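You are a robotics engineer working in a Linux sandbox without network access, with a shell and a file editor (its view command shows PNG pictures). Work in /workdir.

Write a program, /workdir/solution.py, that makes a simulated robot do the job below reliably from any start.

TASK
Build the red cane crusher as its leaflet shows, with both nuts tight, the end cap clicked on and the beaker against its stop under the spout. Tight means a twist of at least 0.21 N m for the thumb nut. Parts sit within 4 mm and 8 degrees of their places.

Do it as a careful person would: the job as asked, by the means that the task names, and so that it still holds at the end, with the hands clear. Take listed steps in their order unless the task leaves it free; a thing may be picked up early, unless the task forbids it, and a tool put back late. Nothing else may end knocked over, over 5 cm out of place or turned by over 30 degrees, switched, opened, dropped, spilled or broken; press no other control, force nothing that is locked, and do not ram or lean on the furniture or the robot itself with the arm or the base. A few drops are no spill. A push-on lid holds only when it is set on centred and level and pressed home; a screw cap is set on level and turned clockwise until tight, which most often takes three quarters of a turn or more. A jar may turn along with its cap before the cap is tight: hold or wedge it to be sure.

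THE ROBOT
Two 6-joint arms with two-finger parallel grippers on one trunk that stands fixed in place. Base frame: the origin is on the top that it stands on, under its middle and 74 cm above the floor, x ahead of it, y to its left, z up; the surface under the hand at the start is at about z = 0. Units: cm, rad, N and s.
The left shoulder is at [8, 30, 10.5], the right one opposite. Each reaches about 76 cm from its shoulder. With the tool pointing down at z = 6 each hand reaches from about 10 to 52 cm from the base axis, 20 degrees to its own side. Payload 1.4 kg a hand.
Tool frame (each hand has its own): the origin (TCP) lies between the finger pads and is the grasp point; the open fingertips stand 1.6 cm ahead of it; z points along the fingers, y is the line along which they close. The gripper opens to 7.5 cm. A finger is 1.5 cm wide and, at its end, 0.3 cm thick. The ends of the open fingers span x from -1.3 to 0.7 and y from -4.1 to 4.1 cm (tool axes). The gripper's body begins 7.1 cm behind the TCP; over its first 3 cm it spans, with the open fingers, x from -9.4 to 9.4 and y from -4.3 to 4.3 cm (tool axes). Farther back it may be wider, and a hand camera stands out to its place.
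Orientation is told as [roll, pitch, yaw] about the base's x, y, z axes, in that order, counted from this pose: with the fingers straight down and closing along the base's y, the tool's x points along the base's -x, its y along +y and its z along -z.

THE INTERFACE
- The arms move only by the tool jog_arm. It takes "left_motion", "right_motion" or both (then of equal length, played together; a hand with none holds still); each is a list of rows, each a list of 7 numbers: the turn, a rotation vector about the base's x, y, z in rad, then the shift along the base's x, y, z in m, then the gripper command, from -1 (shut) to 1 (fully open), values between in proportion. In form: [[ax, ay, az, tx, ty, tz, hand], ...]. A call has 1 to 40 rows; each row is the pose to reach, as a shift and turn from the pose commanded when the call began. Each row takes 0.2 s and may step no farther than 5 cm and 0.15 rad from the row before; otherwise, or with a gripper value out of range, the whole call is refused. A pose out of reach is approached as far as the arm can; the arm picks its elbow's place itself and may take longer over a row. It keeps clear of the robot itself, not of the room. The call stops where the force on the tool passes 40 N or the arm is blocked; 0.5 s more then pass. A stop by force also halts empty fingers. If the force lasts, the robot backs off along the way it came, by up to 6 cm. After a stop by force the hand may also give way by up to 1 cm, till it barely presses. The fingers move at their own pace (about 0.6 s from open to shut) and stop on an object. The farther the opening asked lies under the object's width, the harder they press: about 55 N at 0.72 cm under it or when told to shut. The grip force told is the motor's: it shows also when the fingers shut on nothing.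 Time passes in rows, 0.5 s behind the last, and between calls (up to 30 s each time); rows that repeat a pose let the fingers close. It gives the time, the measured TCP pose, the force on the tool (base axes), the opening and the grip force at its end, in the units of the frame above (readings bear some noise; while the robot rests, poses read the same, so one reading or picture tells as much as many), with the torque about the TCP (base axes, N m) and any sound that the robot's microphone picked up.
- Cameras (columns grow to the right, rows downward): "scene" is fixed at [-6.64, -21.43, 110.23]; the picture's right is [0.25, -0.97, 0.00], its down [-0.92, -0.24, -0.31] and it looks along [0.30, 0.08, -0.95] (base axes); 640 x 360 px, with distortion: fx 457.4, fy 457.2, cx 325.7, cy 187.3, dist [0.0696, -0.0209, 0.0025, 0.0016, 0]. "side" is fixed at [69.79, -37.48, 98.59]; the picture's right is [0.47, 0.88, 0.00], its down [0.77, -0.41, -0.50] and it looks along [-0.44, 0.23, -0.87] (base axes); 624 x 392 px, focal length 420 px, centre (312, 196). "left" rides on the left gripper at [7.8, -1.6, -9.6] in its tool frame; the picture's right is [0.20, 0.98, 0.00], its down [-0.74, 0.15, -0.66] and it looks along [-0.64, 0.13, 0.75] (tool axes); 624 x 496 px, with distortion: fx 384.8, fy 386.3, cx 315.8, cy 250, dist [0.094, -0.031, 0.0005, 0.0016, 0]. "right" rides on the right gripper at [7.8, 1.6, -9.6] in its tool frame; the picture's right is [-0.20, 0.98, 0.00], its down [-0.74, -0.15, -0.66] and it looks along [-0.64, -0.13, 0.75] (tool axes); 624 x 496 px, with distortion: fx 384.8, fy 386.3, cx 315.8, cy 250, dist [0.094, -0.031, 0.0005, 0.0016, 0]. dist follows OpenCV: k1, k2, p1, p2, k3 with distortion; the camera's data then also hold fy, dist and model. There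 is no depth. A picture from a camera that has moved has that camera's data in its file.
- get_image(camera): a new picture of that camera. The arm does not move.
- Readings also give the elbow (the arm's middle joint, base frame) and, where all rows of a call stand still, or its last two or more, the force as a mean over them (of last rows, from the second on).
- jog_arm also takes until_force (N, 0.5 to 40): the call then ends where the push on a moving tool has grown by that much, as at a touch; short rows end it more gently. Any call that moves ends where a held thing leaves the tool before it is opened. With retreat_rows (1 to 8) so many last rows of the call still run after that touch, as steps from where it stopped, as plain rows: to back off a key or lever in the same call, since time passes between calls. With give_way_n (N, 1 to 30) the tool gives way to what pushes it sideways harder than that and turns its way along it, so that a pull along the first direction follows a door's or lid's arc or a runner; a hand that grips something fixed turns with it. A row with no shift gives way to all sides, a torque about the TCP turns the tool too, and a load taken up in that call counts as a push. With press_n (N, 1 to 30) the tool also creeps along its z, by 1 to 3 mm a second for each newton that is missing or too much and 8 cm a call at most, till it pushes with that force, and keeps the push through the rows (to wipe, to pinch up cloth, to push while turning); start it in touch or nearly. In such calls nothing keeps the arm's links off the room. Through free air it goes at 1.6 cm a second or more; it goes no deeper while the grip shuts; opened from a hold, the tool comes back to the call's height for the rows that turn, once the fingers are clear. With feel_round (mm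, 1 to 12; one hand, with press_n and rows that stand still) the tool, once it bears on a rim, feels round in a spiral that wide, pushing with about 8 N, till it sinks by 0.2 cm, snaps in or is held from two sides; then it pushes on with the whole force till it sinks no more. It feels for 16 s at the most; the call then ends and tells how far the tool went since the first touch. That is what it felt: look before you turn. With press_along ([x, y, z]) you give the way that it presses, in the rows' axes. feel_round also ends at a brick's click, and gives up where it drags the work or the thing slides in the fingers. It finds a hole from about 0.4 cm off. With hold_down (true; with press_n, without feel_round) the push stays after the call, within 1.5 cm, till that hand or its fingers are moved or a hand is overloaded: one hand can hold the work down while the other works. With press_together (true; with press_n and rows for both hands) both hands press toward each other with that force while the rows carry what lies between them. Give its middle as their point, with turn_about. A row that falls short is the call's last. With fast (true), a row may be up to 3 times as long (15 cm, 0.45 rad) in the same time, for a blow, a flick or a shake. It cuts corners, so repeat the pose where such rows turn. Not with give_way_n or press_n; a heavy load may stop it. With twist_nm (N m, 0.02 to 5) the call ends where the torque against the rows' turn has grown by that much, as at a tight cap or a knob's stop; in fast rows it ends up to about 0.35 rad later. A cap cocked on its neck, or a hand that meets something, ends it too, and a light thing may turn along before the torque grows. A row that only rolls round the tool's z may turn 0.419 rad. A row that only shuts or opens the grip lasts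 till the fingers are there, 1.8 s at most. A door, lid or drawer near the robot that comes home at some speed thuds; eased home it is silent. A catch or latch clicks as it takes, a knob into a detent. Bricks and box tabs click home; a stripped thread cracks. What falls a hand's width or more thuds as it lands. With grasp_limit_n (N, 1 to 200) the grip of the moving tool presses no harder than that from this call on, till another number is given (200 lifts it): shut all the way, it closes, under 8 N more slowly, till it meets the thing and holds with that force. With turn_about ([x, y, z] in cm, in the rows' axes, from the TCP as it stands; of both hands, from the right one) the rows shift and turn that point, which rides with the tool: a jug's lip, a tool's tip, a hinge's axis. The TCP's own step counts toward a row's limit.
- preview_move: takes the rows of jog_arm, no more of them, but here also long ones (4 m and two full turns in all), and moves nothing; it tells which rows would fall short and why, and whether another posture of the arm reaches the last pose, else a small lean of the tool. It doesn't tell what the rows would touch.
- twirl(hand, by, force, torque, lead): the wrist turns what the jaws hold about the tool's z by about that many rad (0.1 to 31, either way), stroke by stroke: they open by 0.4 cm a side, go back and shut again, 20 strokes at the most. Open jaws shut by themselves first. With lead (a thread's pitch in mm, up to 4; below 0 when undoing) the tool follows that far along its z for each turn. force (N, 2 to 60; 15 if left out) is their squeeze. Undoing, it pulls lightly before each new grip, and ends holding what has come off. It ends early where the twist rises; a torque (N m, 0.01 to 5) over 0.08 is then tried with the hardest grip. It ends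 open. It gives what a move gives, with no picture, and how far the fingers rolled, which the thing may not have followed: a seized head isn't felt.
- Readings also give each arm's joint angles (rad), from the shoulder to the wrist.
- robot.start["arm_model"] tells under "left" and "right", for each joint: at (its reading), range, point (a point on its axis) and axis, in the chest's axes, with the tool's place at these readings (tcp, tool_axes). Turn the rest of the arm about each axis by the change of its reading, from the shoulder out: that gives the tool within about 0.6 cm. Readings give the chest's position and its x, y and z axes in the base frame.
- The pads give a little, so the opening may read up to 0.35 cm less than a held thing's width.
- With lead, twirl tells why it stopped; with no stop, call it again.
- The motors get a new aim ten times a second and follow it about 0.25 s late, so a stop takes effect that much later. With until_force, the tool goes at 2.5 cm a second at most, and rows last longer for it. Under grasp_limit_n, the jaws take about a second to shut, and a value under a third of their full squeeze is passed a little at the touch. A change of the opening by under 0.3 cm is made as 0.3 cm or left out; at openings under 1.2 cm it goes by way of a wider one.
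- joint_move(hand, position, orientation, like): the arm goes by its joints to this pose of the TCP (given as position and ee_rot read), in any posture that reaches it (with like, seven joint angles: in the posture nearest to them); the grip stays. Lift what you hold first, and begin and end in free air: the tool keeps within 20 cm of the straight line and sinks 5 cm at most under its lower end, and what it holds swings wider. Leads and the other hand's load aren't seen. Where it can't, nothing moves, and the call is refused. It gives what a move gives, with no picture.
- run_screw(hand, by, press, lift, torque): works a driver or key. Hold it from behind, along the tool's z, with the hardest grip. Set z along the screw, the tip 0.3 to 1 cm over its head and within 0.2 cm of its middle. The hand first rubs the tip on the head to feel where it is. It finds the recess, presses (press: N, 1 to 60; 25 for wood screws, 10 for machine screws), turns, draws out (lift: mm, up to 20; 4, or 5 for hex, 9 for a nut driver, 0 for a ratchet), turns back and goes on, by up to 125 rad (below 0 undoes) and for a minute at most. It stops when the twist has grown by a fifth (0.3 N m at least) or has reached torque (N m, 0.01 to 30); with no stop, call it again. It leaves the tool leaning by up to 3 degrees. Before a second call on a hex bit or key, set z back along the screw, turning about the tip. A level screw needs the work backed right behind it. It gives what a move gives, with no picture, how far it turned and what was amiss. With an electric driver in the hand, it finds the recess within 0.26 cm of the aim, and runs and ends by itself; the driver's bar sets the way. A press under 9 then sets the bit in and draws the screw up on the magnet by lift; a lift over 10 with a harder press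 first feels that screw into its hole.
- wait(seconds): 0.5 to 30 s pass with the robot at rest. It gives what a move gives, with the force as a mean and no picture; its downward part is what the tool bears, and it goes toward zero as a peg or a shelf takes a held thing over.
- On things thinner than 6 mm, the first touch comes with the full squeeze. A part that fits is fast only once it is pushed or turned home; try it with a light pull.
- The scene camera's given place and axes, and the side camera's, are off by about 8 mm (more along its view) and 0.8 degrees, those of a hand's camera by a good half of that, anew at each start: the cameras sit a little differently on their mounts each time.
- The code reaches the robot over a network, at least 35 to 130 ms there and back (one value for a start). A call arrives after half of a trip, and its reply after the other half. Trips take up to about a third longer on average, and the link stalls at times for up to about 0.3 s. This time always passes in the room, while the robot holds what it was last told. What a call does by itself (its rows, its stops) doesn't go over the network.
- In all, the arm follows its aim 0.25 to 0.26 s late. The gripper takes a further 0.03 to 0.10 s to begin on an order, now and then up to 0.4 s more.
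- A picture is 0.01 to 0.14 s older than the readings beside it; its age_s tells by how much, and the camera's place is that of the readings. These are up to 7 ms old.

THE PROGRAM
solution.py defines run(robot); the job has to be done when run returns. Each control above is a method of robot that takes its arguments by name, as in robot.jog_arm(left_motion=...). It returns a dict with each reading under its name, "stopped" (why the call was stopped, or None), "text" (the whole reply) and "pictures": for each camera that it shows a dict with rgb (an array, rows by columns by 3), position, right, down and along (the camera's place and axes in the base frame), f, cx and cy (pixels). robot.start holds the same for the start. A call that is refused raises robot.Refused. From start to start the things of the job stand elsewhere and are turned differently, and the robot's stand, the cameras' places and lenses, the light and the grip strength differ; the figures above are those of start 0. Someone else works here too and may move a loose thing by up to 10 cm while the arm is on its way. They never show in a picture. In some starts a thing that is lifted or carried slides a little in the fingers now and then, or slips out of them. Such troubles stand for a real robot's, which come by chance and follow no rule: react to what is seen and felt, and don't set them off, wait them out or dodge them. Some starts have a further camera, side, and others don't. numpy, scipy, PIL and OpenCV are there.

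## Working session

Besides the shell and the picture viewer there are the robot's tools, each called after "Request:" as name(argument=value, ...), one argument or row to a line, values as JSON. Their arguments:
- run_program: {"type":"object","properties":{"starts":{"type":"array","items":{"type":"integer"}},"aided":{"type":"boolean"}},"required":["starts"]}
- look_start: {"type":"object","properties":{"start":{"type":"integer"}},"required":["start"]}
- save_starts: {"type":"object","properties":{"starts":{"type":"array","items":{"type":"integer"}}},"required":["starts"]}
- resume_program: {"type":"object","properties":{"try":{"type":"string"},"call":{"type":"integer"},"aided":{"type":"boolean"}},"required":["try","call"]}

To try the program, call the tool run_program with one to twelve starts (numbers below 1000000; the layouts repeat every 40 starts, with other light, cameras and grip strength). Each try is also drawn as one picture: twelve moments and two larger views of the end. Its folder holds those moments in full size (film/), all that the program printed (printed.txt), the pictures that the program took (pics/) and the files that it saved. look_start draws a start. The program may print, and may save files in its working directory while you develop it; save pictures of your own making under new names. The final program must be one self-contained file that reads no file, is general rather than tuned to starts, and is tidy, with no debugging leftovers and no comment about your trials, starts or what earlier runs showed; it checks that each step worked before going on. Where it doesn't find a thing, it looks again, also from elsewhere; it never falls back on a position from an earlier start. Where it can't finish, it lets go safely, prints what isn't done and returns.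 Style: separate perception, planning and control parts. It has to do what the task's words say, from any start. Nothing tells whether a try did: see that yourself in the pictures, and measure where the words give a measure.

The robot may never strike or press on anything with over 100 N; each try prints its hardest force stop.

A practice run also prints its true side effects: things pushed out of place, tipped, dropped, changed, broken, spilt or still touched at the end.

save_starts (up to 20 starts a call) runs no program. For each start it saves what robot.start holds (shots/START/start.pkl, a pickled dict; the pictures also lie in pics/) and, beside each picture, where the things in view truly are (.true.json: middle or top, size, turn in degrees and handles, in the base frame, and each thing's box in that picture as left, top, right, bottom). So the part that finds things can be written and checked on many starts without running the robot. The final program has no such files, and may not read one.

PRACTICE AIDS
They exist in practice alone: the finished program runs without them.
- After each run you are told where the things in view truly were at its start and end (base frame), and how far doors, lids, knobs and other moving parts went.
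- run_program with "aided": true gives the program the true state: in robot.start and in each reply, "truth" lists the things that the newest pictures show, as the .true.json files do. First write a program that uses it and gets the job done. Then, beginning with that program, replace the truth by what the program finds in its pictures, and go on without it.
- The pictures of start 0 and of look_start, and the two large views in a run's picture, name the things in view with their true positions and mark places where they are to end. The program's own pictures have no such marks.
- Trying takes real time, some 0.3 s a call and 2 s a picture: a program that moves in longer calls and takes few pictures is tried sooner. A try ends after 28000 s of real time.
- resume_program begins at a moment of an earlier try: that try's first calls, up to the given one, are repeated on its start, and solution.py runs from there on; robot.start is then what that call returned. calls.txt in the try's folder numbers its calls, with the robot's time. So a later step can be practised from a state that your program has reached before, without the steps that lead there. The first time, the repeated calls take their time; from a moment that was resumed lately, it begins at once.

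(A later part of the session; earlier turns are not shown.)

View /workdir/tmp/a.png

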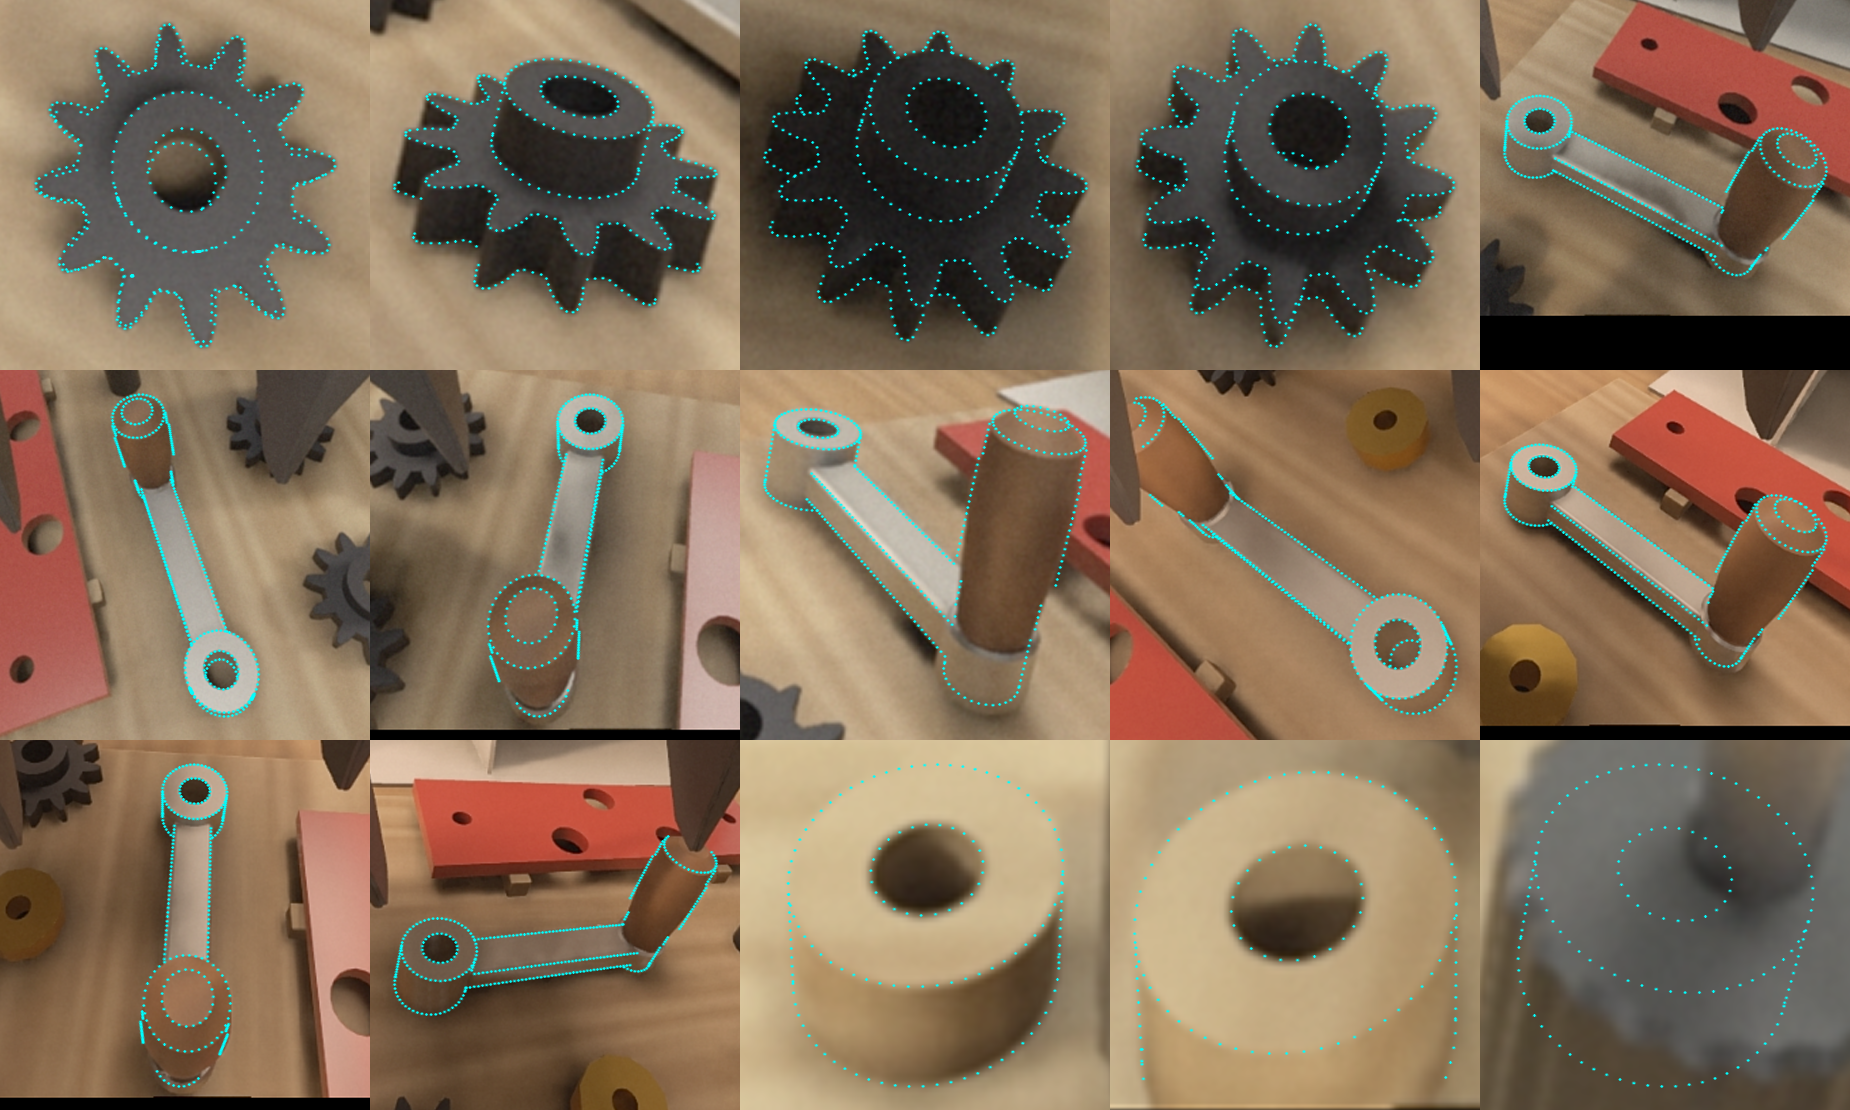

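```bash
cd /workdir
cat > tmp/t2.py <<'E'
exec(open('/workdir/dev/lib.py').read())
ims=[]
for s in(7,0):
  P,M=loadK(s);at=pickle.load(open(f'tmp/K{s}.pkl','rb'))[-1]
  g=lattice(np.arange(-1,-9,-1/50),np.arange(-4,4,1/50))[:,::-1];pts=carry(at,np.c_[g,np.full(len(g),2.2)])
  pr=carry(at,np.array([[2.7,-6.5,2.2],[-2.7,-6.5,2.2],[0,-1.8,2.2],[2,-2.5,2.2],[-2,-2.5,2.2]]))
  sol=[block((-10.5,10.5),(-1.3,7.7),(7,8.7)).moved(at),block((-1.3,1.3),(-4,0),(7.7,8.2)).moved(at)]
  c=sorted([p for p in P if (p.shows(pr)&unhidden(pr,p.eye(),sol)).all()],key=lambda p:norm(p.eye()-pr[2]))[:5]
  for p in c:
    im=np.ascontiguousarray(sample(p.rgb[:,:,::-1],p.project(pts)[0].reshape(400,400,2)))
    for k in range(0,400,50): cv2.line(im,(k,0),(k,400),(255,255,0),1);cv2.line(im,(0,k),(400,k),(255,255,0),1)
    ims.append(im)
mont(ims[:8],4)
ims=[cv2.imread(f'shots/{s}/pics/000_scene.png') for s in (1,2,3,4,5,6,8,9,10)];mont(ims,3,out='tmp/b.png')
E
python3 tmp/t2.py
```

```text
(no output)
```

View /workdir/tmp/a.png

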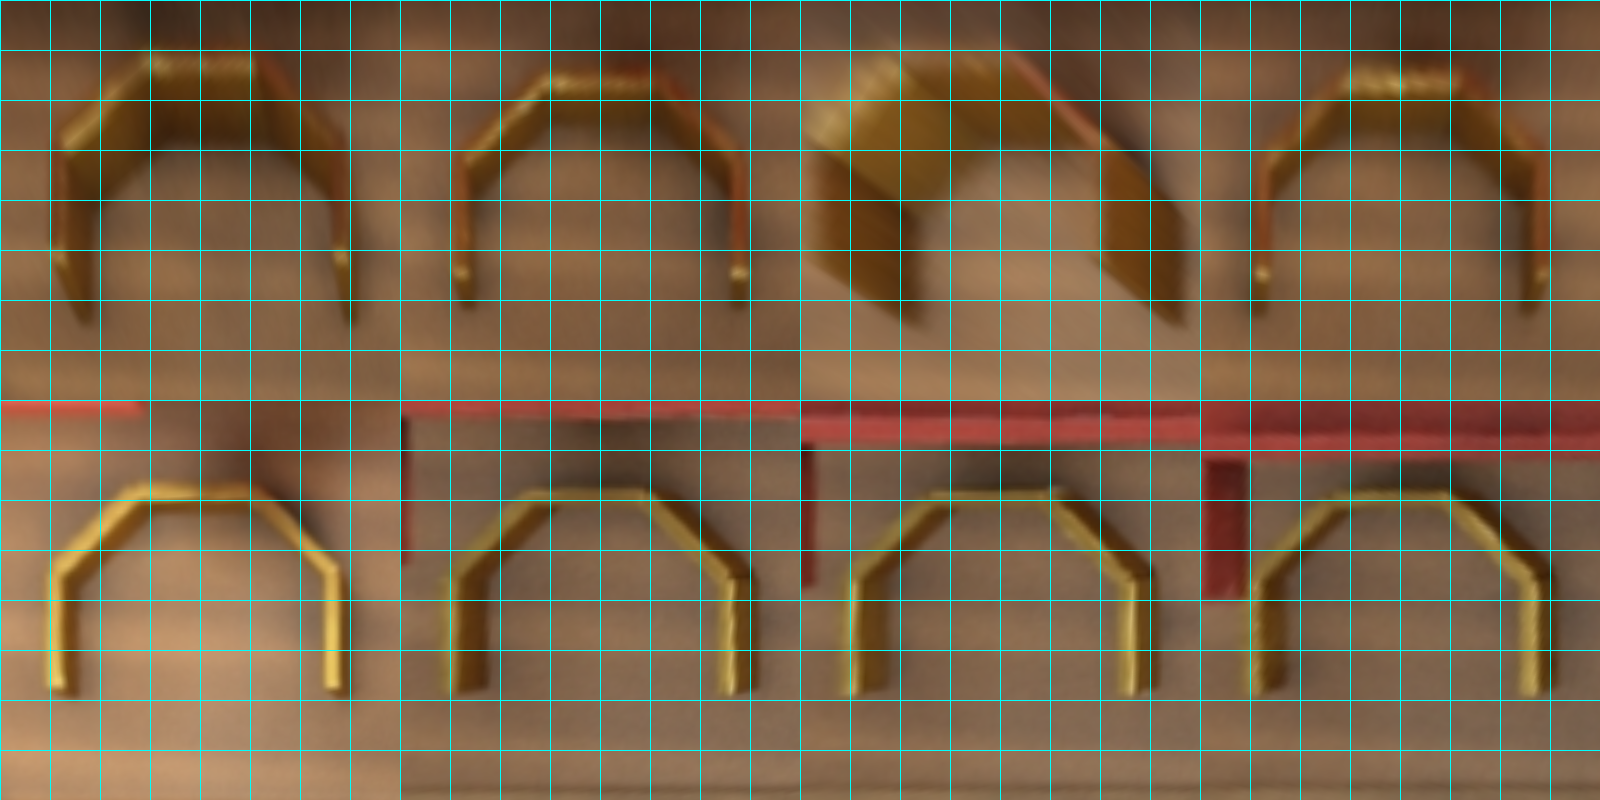

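View /workdir/tmp/b.png

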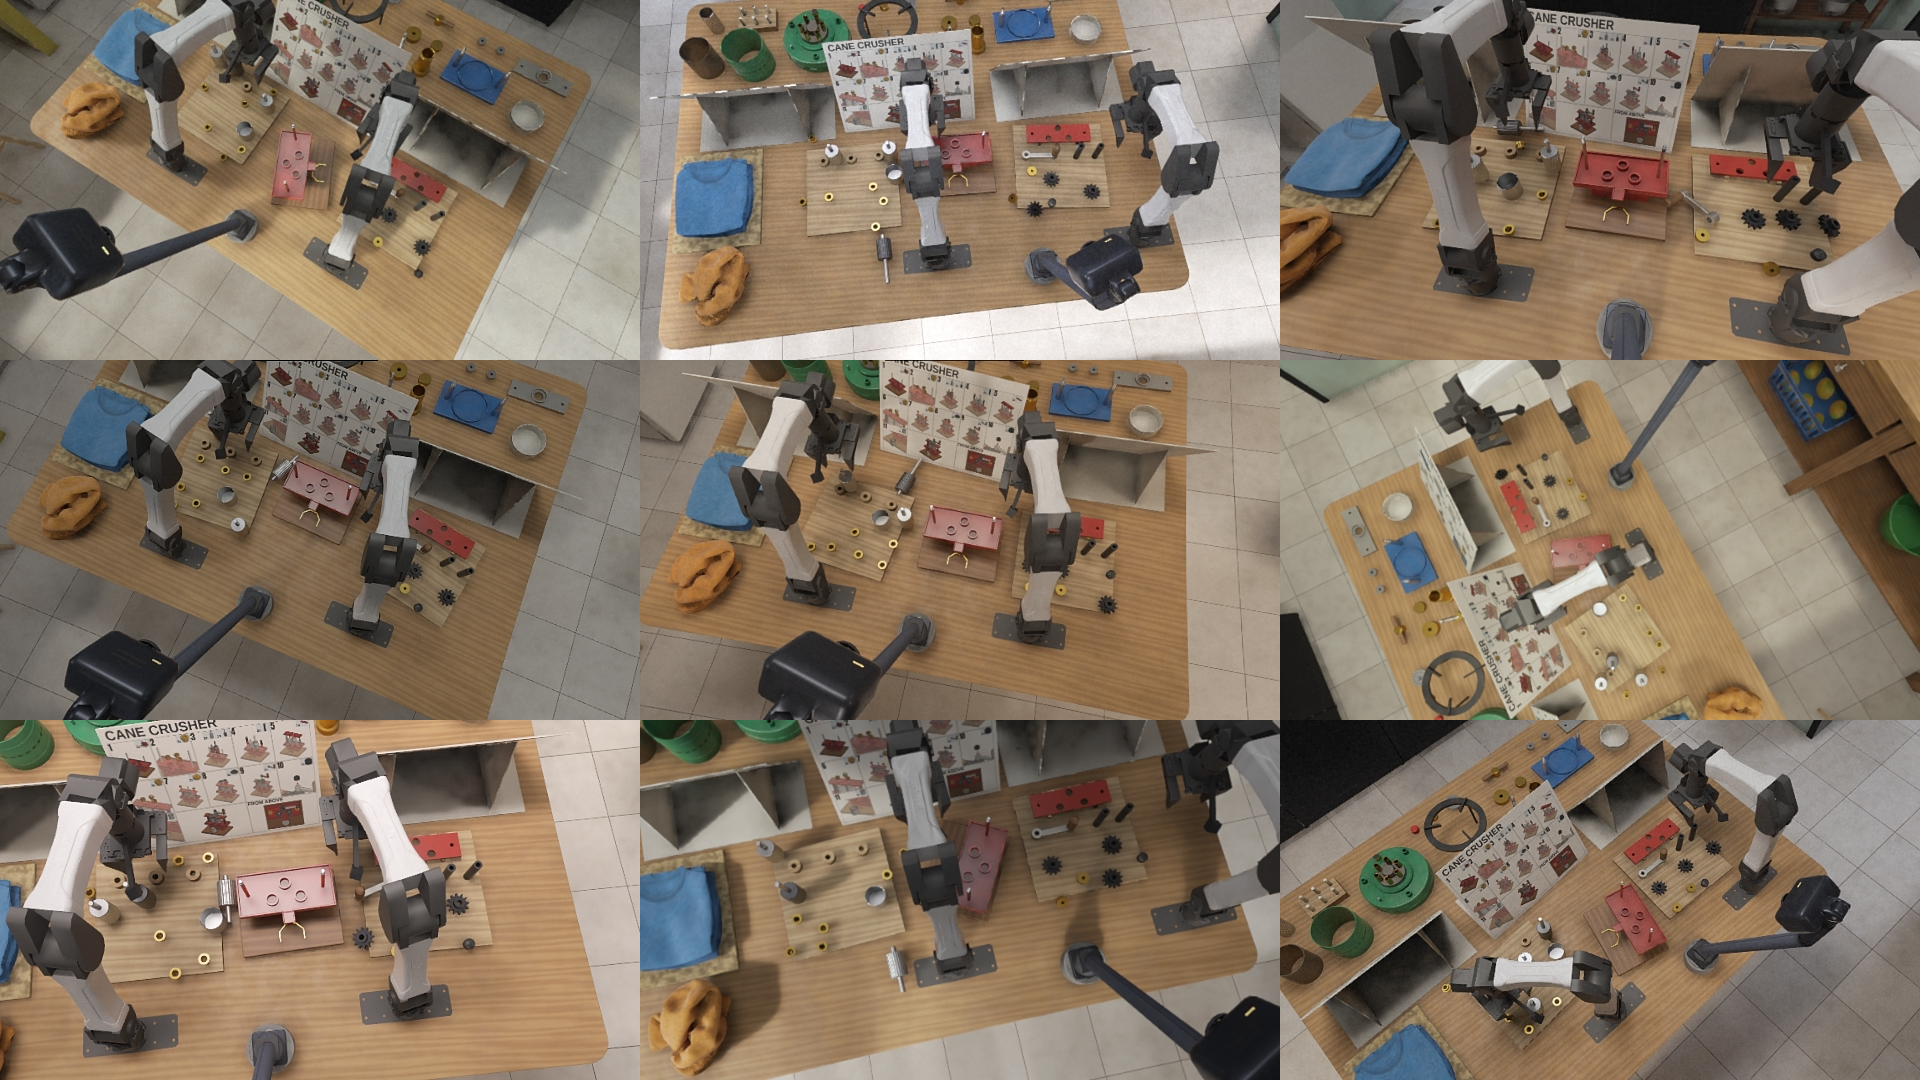

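```bash
cd /workdir
cat > tmp/t2.py <<'E'
exec(open('/workdir/dev/lib.py').read())
P,M=loadK(7)
pr=np.array([[50,-30,0],[50,-55,0],[58,-25,25],[58,-60,25],[62,-45,0.]])
c=sorted([(-p.shows(pr).sum(),i) for i,p in enumerate(P) if p.n>60])[:6];print(c)
mont([np.ascontiguousarray(P[i].rgb[::-1,::-1,::-1]) for _,i in c],3)
E
python3 tmp/t2.py
```

```text
[(np.int64(-5), 8), (np.int64(-5), 28), (np.int64(-5), 100), (np.int64(-5), 121), (np.int64(-4), 2), (np.int64(-4), 22)]
```

View /workdir/tmp/a.png

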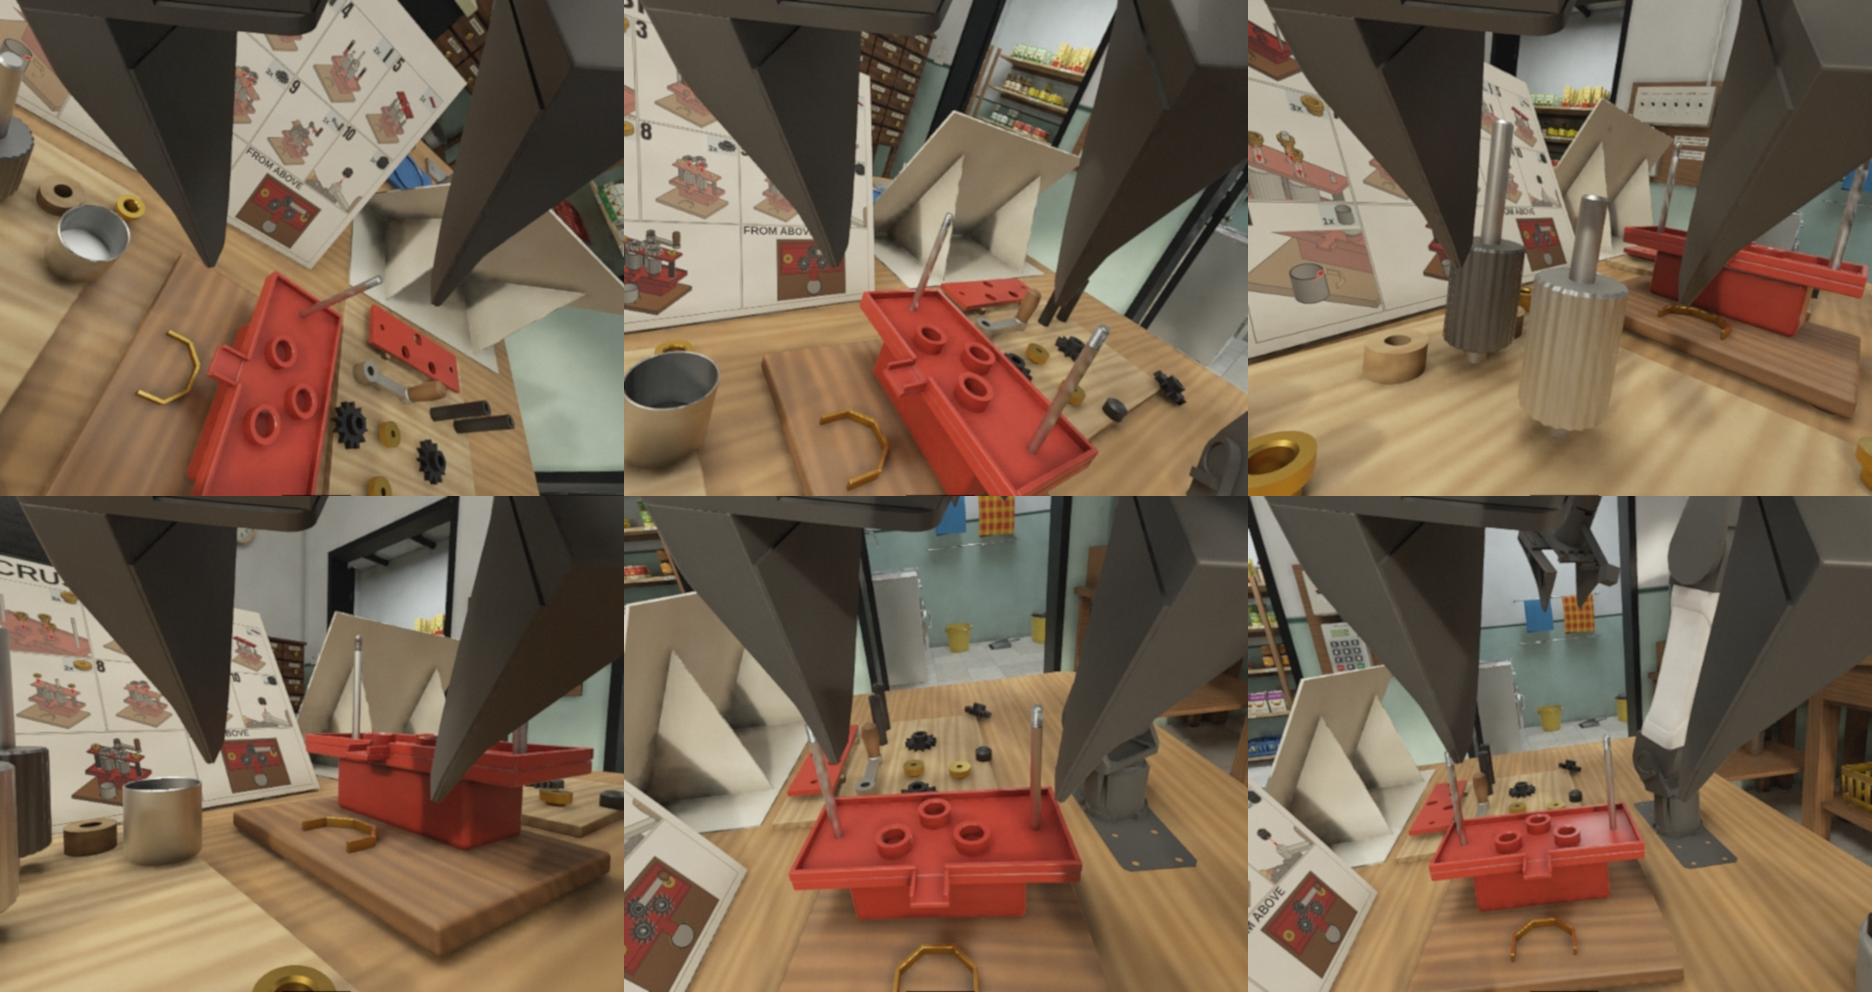

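```bash
cd /workdir; cat > tmp/t2.py <<'E'
exec(open('/workdir/dev/lib.py').read())
P,M=loadK(7)
def T(name,*o):
    obs=[(P[[8,28,100,121,2,22][int(x//624)+3*int(y//496)]],np.array([623-x%624,495-y%496.])) for x,y in o]
    x,e=tri(obs);print(name,x,'%.1f'%e)
T('stand top near',(952,112),(1603,99),(333,613),(1305,681));T('stand top far',(1079,157),(1388,667),(1672,135))
T('sheet near front',(352,276),(1375,858),(762,824));T('sheet far front',(496,372),(1043,274))
T('support apex',(965,154),(672,651),(1323,716),(1603,147));T('leaflet foot right',(311,268),(319,789),(747,873),(1352,881));T('leaflet top right',(465,82),(867,74),(263,612))
E
python3 tmp/t2.py; python3 - <<'E'
import sys;sys.path.insert(0,'/workdir/tmp')
from truth import truth
import numpy as np
R=[(t['centre'][0],t['centre'][1],s,t['name'],t['tilt']) for s in range(40) for t in truth(s)]
print(sorted(R)[-14:]);print(sorted(R)[:10]);R.sort(key=lambda r:r[1]);print(R[:5],R[-10:])
print([(s,t['centre'][:2],t['yaw']) for s in range(40) for t in truth(s) if t['name']=='top plate'])
E
```

```text
stand top near [ 52.45 -32.85  26.16] 1.6
stand top far [ 52.85 -71.99  26.24] 4.5
sheet near front [ 49.21 -33.07   1.06] 8.5
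sheet far front [ 49.11 -75.18   0.04] 0.5
support apex [ 56.53 -43.49  20.31] 3.2
leaflet foot right [ 48.74 -26.56   0.23] 19.0
leaflet top right [ 61.69 -25.12  26.62] 4.2
[(46.6, 13.5, 24, 'long roll', 90), (47.5, 35.2, 3, 'long roll', 90), (47.6, 8.3, 0, 'short roll', 90), (47.9, 31.1, 14, 'short roll', 90), (48.2, 18.4, 17, 'brass bush', 171), (48.5, 36.8, 23, 'short roll', 90), (48.8, 65.7, 2, 'brass bush', 180), (48.9, 24.2, 19, 'long roll', 94), (49.1, 27.4, 21, 'brass bush', 172), (49.6, 24.6, 15, 'long roll', 90), (50.9, 44.1, 32, 'long roll', 90), (54.1, 22.8, 18, 'short roll', 90), (54.5, 44.6, 38, 'short roll', 90), (54.6, 50.4, 36, 'short roll', 90)]
[(7.1, 57.3, 23, 'long roll', 90), (7.4, 44.9, 2, 'long roll', 90), (8.1, 43.6, 9, 'short roll', 90), (8.3, 64.2, 22, 'brass bush', 180), (8.7, 48.6, 30, 'short roll', 90), (12.4, 64.2, 12, 'brass bush', 0), (13.3, 29.1, 21, 'brass bush', 180), (13.3, 37.5, 13, 'brass bush', 180), (14.1, 47.1, 12, 'brass bush', 0), (14.3, 54.4, 12, 'brass bush', 0)]
[(35.1, -61.1, 16, 'spacer sleeve', 0), (27.0, -60.5, 27, 'gear', 0), (33.5, -59.4, 27, 'spacer sleeve', 0), (34.3, -58.9, 26, 'spacer sleeve', 0), (31.5, -58.8, 18, 'spacer sleeve', 0)] [(17.7, 67.8, 9, 'brass bush', 0), (42.3, 67.9, 9, 'short roll', 0), (30.0, 68.5, 37, 'brass bush', 6), (27.8, 68.6, 2, 'brass bush', 6), (32.8, 69.9, 12, 'brass bush', 0), (20.6, 70.0, 6, 'brass bush', 180), (35.8, 71.2, 6, 'brass bush', 180), (21.6, 73.0, 22, 'brass bush', 0), (34.1, 76.0, 37, 'short roll', 90), (21.7, 76.5, 12, 'brass bush', 180)]
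[(0, [40.5, -39.5], -97.0), (1, [41.0, -37.5], -90.0), (2, [41.0, -11.8], -95.0), (3, [41.0, -27.5], -90.0), (4, [40.3, -42.9], -100.0), (5, [38.5, -37.5], -89.0), (6, [40.0, -7.7], -92.0), (7, [42.0, -46.1], -92.0), (8, [41.0, -37.5], -90.0), (9, [41.0, -7.5], -90.0), (10, [38.5, -17.4], -93.0), (11, [39.1, -35.4], -85.0), (12, [35.5, -6.6], -96.0), (13, [42.7, -18.5], -90.0), (14, [41.0, -27.5], -90.0), (15, [41.7, -38.6], -93.0), (16, [42.1, -49.8], -87.0), (17, [42.2, -46.7], -92.0), (18, [39.3, -48.1], -92.0), (19, [38.9, -40.2], -104.0), (20, [41.1, -34.8], -92.0), (21, [39.6, -42.4], -100.0), (22, [36.0, -2.5], -90.0), (23, [42.2, -19.5], -90.0), (24, [41.3, -40.2], -93.0), (25, [41.4, -28.9], -95.0), (26, [42.3, -48.2], -92.0), (27, [41.0, -48.4], -90.0), (28, [39.1, -26.5], -86.0), (29, [41.1, -39.5], -90.0), (30, [38.5, -29.9], -93.0), (31, [41.4, -38.3], -93.0), (32, [41.1, -18.0], -94.0), (33, [41.1, -30.6], -93.0), (34, [40.3, -37.5], -88.0), (35, [39.4, -19.8], -96.0), (36, [41.0, -17.5], -90.0), (37, [41.5, -6.7], -86.0), (38, [41.9, -28.2], -91.0), (39, [41.5, -25.5], -85.0)]
```

```bash
cd /workdir
git init -q . 2>/dev/null; git mv -k src/f_path.py src/h_path.py 2>/dev/null || true; [ -f src/f_path.py ] && mv src/f_path.py src/h_path.py
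python3 - <<'E'
s=open('/workdir/src/h_path.py').read()
a=s.index('class Space');b=s.index('    def line_is_free')
s=s[:a]+'''class Space:
    """What one arm, with the balls that ride on its tool, has to keep clear of."""

    def __init__(self, arm, riding, solids, other_arm, terrain=None, floor=0.0):
        self.arm, self.riding, self.other_arm, self.terrain, self.floor = arm, riding, other_arm, terrain, floor
        solids = list(solids) + TRUNK
        self.at, self.half = np.array([s.at for s in solids]), np.array([s.half for s in solids])
        self.round = np.array([s.round for s in solids])
        self.is_trunk = np.arange(len(solids)) >= len(solids) - len(TRUNK)
        cells = np.unique(np.floor(riding[:, :3] / 7 + 0.5), axis=0, return_inverse=True)[1].ravel()
        ends = len(riding) + np.cumsum([0] + [len(LINK_BALLS[link]) for link in (3, 2, 1)])
        self.groups = [np.flatnonzero(cells == k) for k in range(cells.max() + 1)]
        self.groups += [np.arange(a, b) for a, b in zip(ends, ends[1:])]

    def _distances(self, points, which):
        p = np.abs((points - self.at[which, None, :3, 3]) @ self.at[which, :3, :3])
        is_round = self.round[which, None]
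        d = np.stack([np.where(is_round, np.hypot(p[..., 0], p[..., 1]), p[..., 0]),
                      np.where(is_round, -99, p[..., 1]), p[..., 2]], -1) - self.half[which, None]
        return norm(np.maximum(d, 0)) + np.minimum(d.max(-1), 0)

    def clearance(self, q, enough=4.0, slope=0.0):
        """The least gap in each posture, told up to `enough`. The robot's own parts count as larger than they are.
        With a slope, gaps count the less the farther from the fingertips they lie."""
        q = np.atleast_2d(q)
        gap = np.full(len(q), -1.0)
        valid = self.arm.room(q) > 0
        if valid.any():
            gap[valid] = np.concatenate([self._gaps(part, enough, slope)
                                         for part in np.array_split(q[valid], valid.sum() // 300 + 1)])
        return gap

    def _gaps(self, q, enough, slope):
        points, radii = self.arm.balls(q, self.riding)
        far = np.r_[norm(self.riding[:, :3]), np.full(len(radii) - len(self.riding), 30.0)]
        radii = radii + slope * np.maximum(far - 2.5, 0)
        wrist, upper = self.groups[-3], self.groups[-1]
        hand = np.arange(wrist[-1] + 1)
        gap = np.minimum(enough, (points[:, hand, 2] - radii[hand]).min(1) - self.floor)
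        for group in self.groups:
            middles = points[:, group].mean(1)
            reach = (norm(points[0, group] - middles[0]) + radii[group]).max()
            pad = 1.2 * (self.is_trunk & self.round)
            near = self._distances(middles, slice(None)) - pad[:, None] < reach + gap
            which, posture = np.nonzero(near & ~(self.is_trunk & (group is upper))[:, None])
            found = self._distances(points[posture[:, None], group], which) - radii[group]
            np.minimum.at(gap, posture, found.min(1) - pad[which])
        if self.terrain is not None:
            gap = np.minimum(gap, (self.terrain.distance(points) - radii).min(1))
        large = np.flatnonzero(radii > 0.6)
        for mine, (others, sizes) in ((large[large <= wrist[-1]], (points[:, upper], radii[upper])),
                                      (large, self.other_arm)):
            apart = (dot(points[:, mine], points[:, mine])[..., None] + dot(others, others)[..., None, :]
                     - 2 * points[:, mine] @ np.swapaxes(others, -1, -2))
            gap = np.minimum(gap, (np.sqrt(np.maximum(apart, 0)) - radii[mine, None] - sizes).min((1, 2)) - 1.0)
        ahead = dot(points[:, wrist].mean(1) - self.arm.foot()[:3, 3], heading(-self.arm.side * q[:, 0]))
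        return np.where(ahead > 11.5, gap, -1.0)

'''+s[b:]
s=s.replace('self.hand}','self.arm.hand}')
s+='''
def travel_between(a, b):
    return norm((a - b) * [2.0, 2.0, 1.7, 1.0, 0.7, 0.5])


def plan_views(space, lens, points, count, distances, rng, screens=(), earlier=(), start=None, tries=60):
    """Postures from which the arm's camera sees the points well, each from another side than the views before it,
    in the order in which to take them. `earlier` are pictures that were taken already."""
    arm, many = space.arm, 60 * tries
    turns = rng.uniform([-np.pi, -1.5, -0.5], [np.pi, 0.8, 0.5], (many, 3))
    axes = rot_about(Z, turns[:, 0]) @ rot_about(Y, turns[:, 1]) @ rot_about(X, turns[:, 2]) @ TOOL_DOWN
    rays = unit(rng.uniform([-0.2, -0.36, 1], [0.2, -0.1, 1], (many, 3))) @ arm.mount()[:3, :3].T
    sights = rays * rng.uniform(*distances, (many, 1)) + arm.mount()[:3, 3]
    q = arm.joints_for(pose(points[rng.integers(len(points), size=many)] - (axes @ sights[..., None])[..., 0], axes))
    q = q[arm.room(q) > 0.07][:6 * tries]
    q = q[space.clearance(q) > 2.5][:tries]

    def sighting(picture):
        rays = picture.eye() - points
        seen = picture.shows(points, 25, 0.4)
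        seen[seen] = unhidden(points[seen], picture.eye(), screens)
        steep = np.clip(unit(rays)[:, 2] / 0.6, 0.15, 1)
        return seen * steep * np.minimum(1, 1.3 * distances[0] / norm(rays)) ** 1.5, unit(rays)

    def imagined(posture):
        balls = tuple(np.concatenate(both) for both in zip(arm.balls(posture, space.riding), space.other_arm))
        return Picture(lens, arm.hand, posture, Frame(arm.tool(posture) @ arm.mount(), None), balls)

    if not len(q):
        return []
    quality, rays = (np.array(column) for column in zip(*[sighting(imagined(posture)) for posture in q]))
    known, chosen = np.zeros_like(quality), []
    taken = [sighting(picture) for picture in earlier]
    for _ in range(count):
        for good, ray in taken:
            known += good * (0.7 + 3 * np.exp((dot(rays, ray) - 1) / 0.08))
        merit = (quality / (1 + known) ** 1.5).mean(1)
        if start is not None:
            merit = merit / (1 + 0.12 * travel_between(q, chosen[-1] if chosen else start))
        if merit.max() <= 0:
            break
        chosen.append(q[merit.argmax()])
        taken = [(quality[merit.argmax()], rays[merit.argmax()])]
    return chosen


def in_short_order(start, postures):
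    ordered, left = [start], list(postures)
    while left:
        ordered.append(left.pop(int(np.argmin(travel_between(np.array(left), ordered[-1])))))
    return ordered[1:]


'''
open('/workdir/src/h_path.py','w').write(s)
E
cat > src/i_drive.py <<'E'
# ======================================================================================================================
# Control: moving the arms
# ======================================================================================================================

class Driver:
    """Moves the arms, keeps their readings and takes their pictures. Postures are true joints unless called read."""
    SHAKE = np.array([1, 1, -1.1, 1.3, 1.2, 1.2]) * 0.7 * DEG

    def __init__(self, robot):
        self.robot, self.readings = robot, dict(robot.start)
        self.lenses = {hand: robot.start["pictures"][hand] for hand in HANDS}
        self.arms, self.drawn = ({hand: Arm(hand) for hand in HANDS} for _ in range(2))
        self.aim = {hand: self.read(hand) for hand in HANDS}
        self.asked = dict.fromkeys(HANDS, FULL_OPENING)
        self.load = dict.fromkeys(HANDS, 0.0)

    def read(self, hand):
        axes = Rotation.from_euler("xyz", self.readings[f"{hand}_ee_rot"]).as_matrix() @ TOOL_DOWN
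        return self.drawn[hand].joints_for(pose(self.readings[f"{hand}_position"], axes))

    def joints(self, hand):
        return self.arms[hand].true_joints(self.read(hand), self.load[hand])

    def aimed(self, hand):
        return self.arms[hand].true_joints(self.aim[hand], self.load[hand])

    def tool(self, hand):
        return self.arms[hand].tool(self.joints(hand))

    def opening(self, hand):
        return self.readings[f"{hand}_opening"]

    def balls(self, hand):
        return self.arms[hand].balls(self.joints(hand), hand_balls(hand, self.opening(hand)))

    def picture(self, hand):
        shot = self.robot.get_image(camera=hand)["pictures"][hand]
        wrist = Frame(self.tool(hand), doubt(0.2 * DEG, 0.08))
        balls = tuple(np.concatenate(both) for both in zip(*[self.balls(h) for h in HANDS]))
        return Picture(shot, hand, self.read(hand), Frame(self.arms[hand].mount(), None, wrist), balls)

    def play(self, hand, postures, openings=None, **options):
        """Aims at one posture after the other, 0.2 s each. Returns why the arm stopped early, or None."""
        aims = self.arms[hand].read_joints(np.array(postures), self.load[hand])
        openings = np.broadcast_to(self.asked[hand] if openings is None else openings, len(aims))
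        steps = step_between(*(self.drawn[hand].tool(q) for q in (np.r_[[self.aim[hand]], aims[:-1]], aims)))
        counts = np.ceil(np.maximum(norm(steps[:, :3]) / 0.135, norm(steps[:, 3:]) / 4.5) + 1e-9).astype(int)
        aims = np.concatenate([np.linspace(a, b, count + 1)[1:]
                               for a, b, count in zip([self.aim[hand], *aims], aims, counts)])
        openings = np.repeat(np.clip(openings, 0, FULL_OPENING), counts)
        for first in range(0, len(aims), 40):
            part = slice(first, first + 40)
            rows = step_between(self.drawn[hand].tool(self.aim[hand]), self.drawn[hand].tool(aims[part]))
            rows = np.c_[rows[:, :3], rows[:, 3:] / 100, 2 * openings[part] / FULL_OPENING - 1]
            reply = self.robot.jog_arm(**{f"{hand}_motion": rows.tolist()}, **options)
            self.readings = {**self.readings, **reply}
            self.aim[hand], self.asked[hand] = aims[part][-1], openings[part][-1]
            stopped = reply["stopped"] or next((key for key in reply if "as far as" in key or "short" in key), None)
            if stopped:
                self.aim[hand] = self.read(hand)
                return stopped
        return None

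    def follow(self, hand, way, speed=20.0, **options):
        """Goes along postures in free air at about `speed` cm a second, slowing down at each of them."""
        postures = []
        for a, b in zip(way, way[1:]):
            sweep = np.abs(b - a) @ [35, 30, 28, 20, 15, 10]
            count = int(np.ceil(0.62 * sweep / (0.2 * speed))) + 1
            share = np.linspace(0, 1, count + 1)[1:, None]
            postures += list(a + (b - a) * (0.4 * share + 0.6 * share ** 2 * (3 - 2 * share)))
        stopped = self.play(hand, postures + [way[-1]], **options)
        if stopped:
            raise Trouble(f"the {hand} arm stopped on its way ({stopped})")
        if np.abs(self.aim[hand] - self.read(hand)).max() > 1.1 * DEG:
            self.aim[hand] = self.read(hand)

    def line(self, hand, goal, start=None, step=0.5):
        """The postures that take the tool straight to a pose."""
        arm = self.arms[hand]
        start = arm.tool(self.aimed(hand)) if start is None else start
        whole = step_between(start, goal)
        count = int(max(norm(whole[3:]), 12 * norm(whole[:3])) / step) + 1
        q = arm.joints_for(nudged(start, whole * np.linspace(0, 1, count + 1)[1:, None]))
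        if arm.room(q).min() < -0.01:
            raise Trouble(f"the {hand} arm cannot reach along its line")
        return q


E
cat > dev/devrun.py <<'E'
import sys,pickle,time,os,importlib.util,traceback
def load():
    spec=importlib.util.spec_from_file_location('crusher',BUILD);m=importlib.util.module_from_spec(spec);sys.modules['crusher']=m;spec.loader.exec_module(m);return m
class Spy:
    """counts calls, keeps the metadata of pictures"""
    def __init__(s,r): s.r=r;s.start=r.start;s.Refused=r.Refused;s.n=0;s.last=r.start;s.meta=[];s.f=open('calls.log','w')
    def __getattr__(s,k):
        f=getattr(s.r,k)
        def call(**a):
            r=f(**a);s.n+=1
            if k=='get_image':
                c=a['camera'];s.meta.append(dict(n=s.n,cam=c,lens={x:y for x,y in r['pictures'][c].items() if x!='rgb'},last={x:y for x,y in s.last.items() if x not in('pictures','truth','text','arm_model')},truth=r.get('truth')))
                pickle.dump(s.meta,open('meta.pkl','wb'))
            else:
                s.last=r
                odd=[(x,r[x]) for x in r if not x.startswith(('left_','right_','time_s','text','pictures','truth','chest')) and r[x] and 'joints allow' not in x]
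                if odd: print(s.n,k,odd,file=s.f,flush=True)
            return r
        return call
E
cat > mk.sh <<'E'
#!/bin/bash
# mk.sh FILE : dev build; solution.py loads the concatenated sources as module M and runs FILE
cd /workdir; mkdir -p build; B=/workdir/build/b$(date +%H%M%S).py; cat src/*.py > $B
(echo "import os;os.environ['OMP_NUM_THREADS']='1';os.environ['OPENBLAS_NUM_THREADS']='1'"; echo "BUILD='$B'"; cat dev/devrun.py; echo "M=load();globals().update({k:v for k,v in vars(M).items() if not k.startswith('__')});cv2.setNumThreads(1)"; cat $1) > solution.py
E
chmod +x mk.sh
cat > tmp/s1.py <<'E'
PARK=np.array([-1.1,-0.3,1.25,1.4,1.57,0])
def run(robot):
    robot=Spy(robot);d=Driver(robot);rng=np.random.default_rng(1);t0=time.time()
    for h in HANDS:
        t=d.tool(h);az=-SIDE[h]*d.joints(h)[0]
        d.play(h,d.line(h,nudged(t,np.r_[-0.45*heading(az+np.pi/2),-2,0,13]),step=2))
    def space(h): return Space(d.arms[h],hand_balls(h,7.5),[block((43,90),(-100,100),(0,27.5))],d.balls(OTHER[h]),floor=19)
    def go(h,q): d.follow(h,space(h).path(d.joints(h),q,rng))
    cells=np.c_[lattice(np.arange(5,58,4.),np.arange(-64,80,4.))];cells=np.c_[cells,np.full(len(cells),2.)]
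    cells=cells[np.min([norm(cells[:,:2]-c) for c in((0,0),(6,30),(6,-30))],0)>6]
    P=[]
    go('left',PARK)
    for h,n,lo,hi in(('right',14,-70,30),('left',17,-20,90)):
        c=cells[(cells[:,1]>lo)&(cells[:,1]<hi)]
        V=plan_views(space(h),d.lenses[h],c,n,(26,48),rng,earlier=P,tries=500)
        for q in in_short_order(d.joints(h),V):
            try: go(h,q)
            except Trouble as e: print(e);continue
            P.append(d.picture(h))
        if h=='right': go(h,PARK)
    print(len(P),'pictures %.0f s real, %.0f cpu'%(time.time()-t0,time.process_time()))
E
./mk.sh tmp/s1.py; cat > tmp/t.py <<'E'
exec(open('/workdir/dev/lib.py').read())
st=pickle.load(open('shots/7/start.pkl','rb'));rng=np.random.default_rng(1)
PARK=np.array([-1.1,-0.3,1.25,1.4,1.57,0])
cells=np.c_[lattice(np.arange(5,58,4.),np.arange(-64,80,4.))];cells=np.c_[cells,np.full(len(cells),2.)]
cells=cells[np.min([norm(cells[:,:2]-c) for c in((0,0),(6,30),(6,-30))],0)>6];P=[]
for h,n,lo,hi in(('right',14,-70,30),('left',17,-20,90)):
    A=NOM[h];sp=Space(A,hand_balls(h,7.5),[block((43,90),(-100,100),(0,27.5))],NOM[OTHER[h]].balls(PARK,hand_balls(h,7.5)),floor=19);t=time.time()
    c=cells[(cells[:,1]>lo)&(cells[:,1]<hi)];V=in_short_order(PARK,plan_views(sp,st['pictures'][h],c,n,(26,48),rng,earlier=P,tries=500));print(time.time()-t,sp.clearance(PARK));t=time.time()
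    print([len(sp.path(a,b,rng)) for a,b in zip([PARK]+V,V)],time.time()-t);print(np.array(V).min(0),np.array(V).max(0))
    P+=[Picture(st['pictures'][h],h,q,Frame(A.tool(q)@A.mount(),None),A.balls(q,sp.riding)) for q in V]
cnt=sum(p.shows(cells)&(norm(cells-p.eye())<50) for p in P)
for x in np.arange(5,58,4.)[::-1]: print('%2d'%x,''.join('%x'%min(15,cnt[(cells[:,0]==x)&(cells[:,1]==y)].sum()) for y in np.arange(-64,80,4.)[::-1]))
E
python3 tmp/t.py
```

```text
0.5606143474578857 [4.]
[2, 2, 2, 2, 2, 2, 3, 2, 2, 2, 2, 2, 3, 2] 0.2542612552642822
[-1.89 -0.75  0.74  1.14  0.85 -1.96] [1.69 0.6  2.11 1.45 2.27 1.81]
0.5113933086395264 [4.]
[2, 2, 2, 2, 2, 2, 2, 2, 2, 3, 3, 3, 2, 2, 3, 2, 3] 0.28550219535827637
[-2.01 -0.66  1.03  1.11  0.81 -1.78] [1.73 0.18 2.01 1.43 2.12 1.96]
57 010224322223214432211221332221011112
53 114566433433444554333323343222211122
49 225666455557646555553443344322333222
45 157655665667789646655553344433444333
41 266546866657899668775564345544444332
37 1456577657467a98aaab8774355653454233
33 4576778877568899baaa9765444542555332
29 3668a988983468b9aabba654454543443332
25 4777877996446899a9999553454334323333
21 557786789524666a99789662455233423322
17 555677677545743678678664452354432222
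13 455555534332333379877663211222132221
 9 454555431120012357876544100011011111
 5 424555422000012334604443000001111110
```

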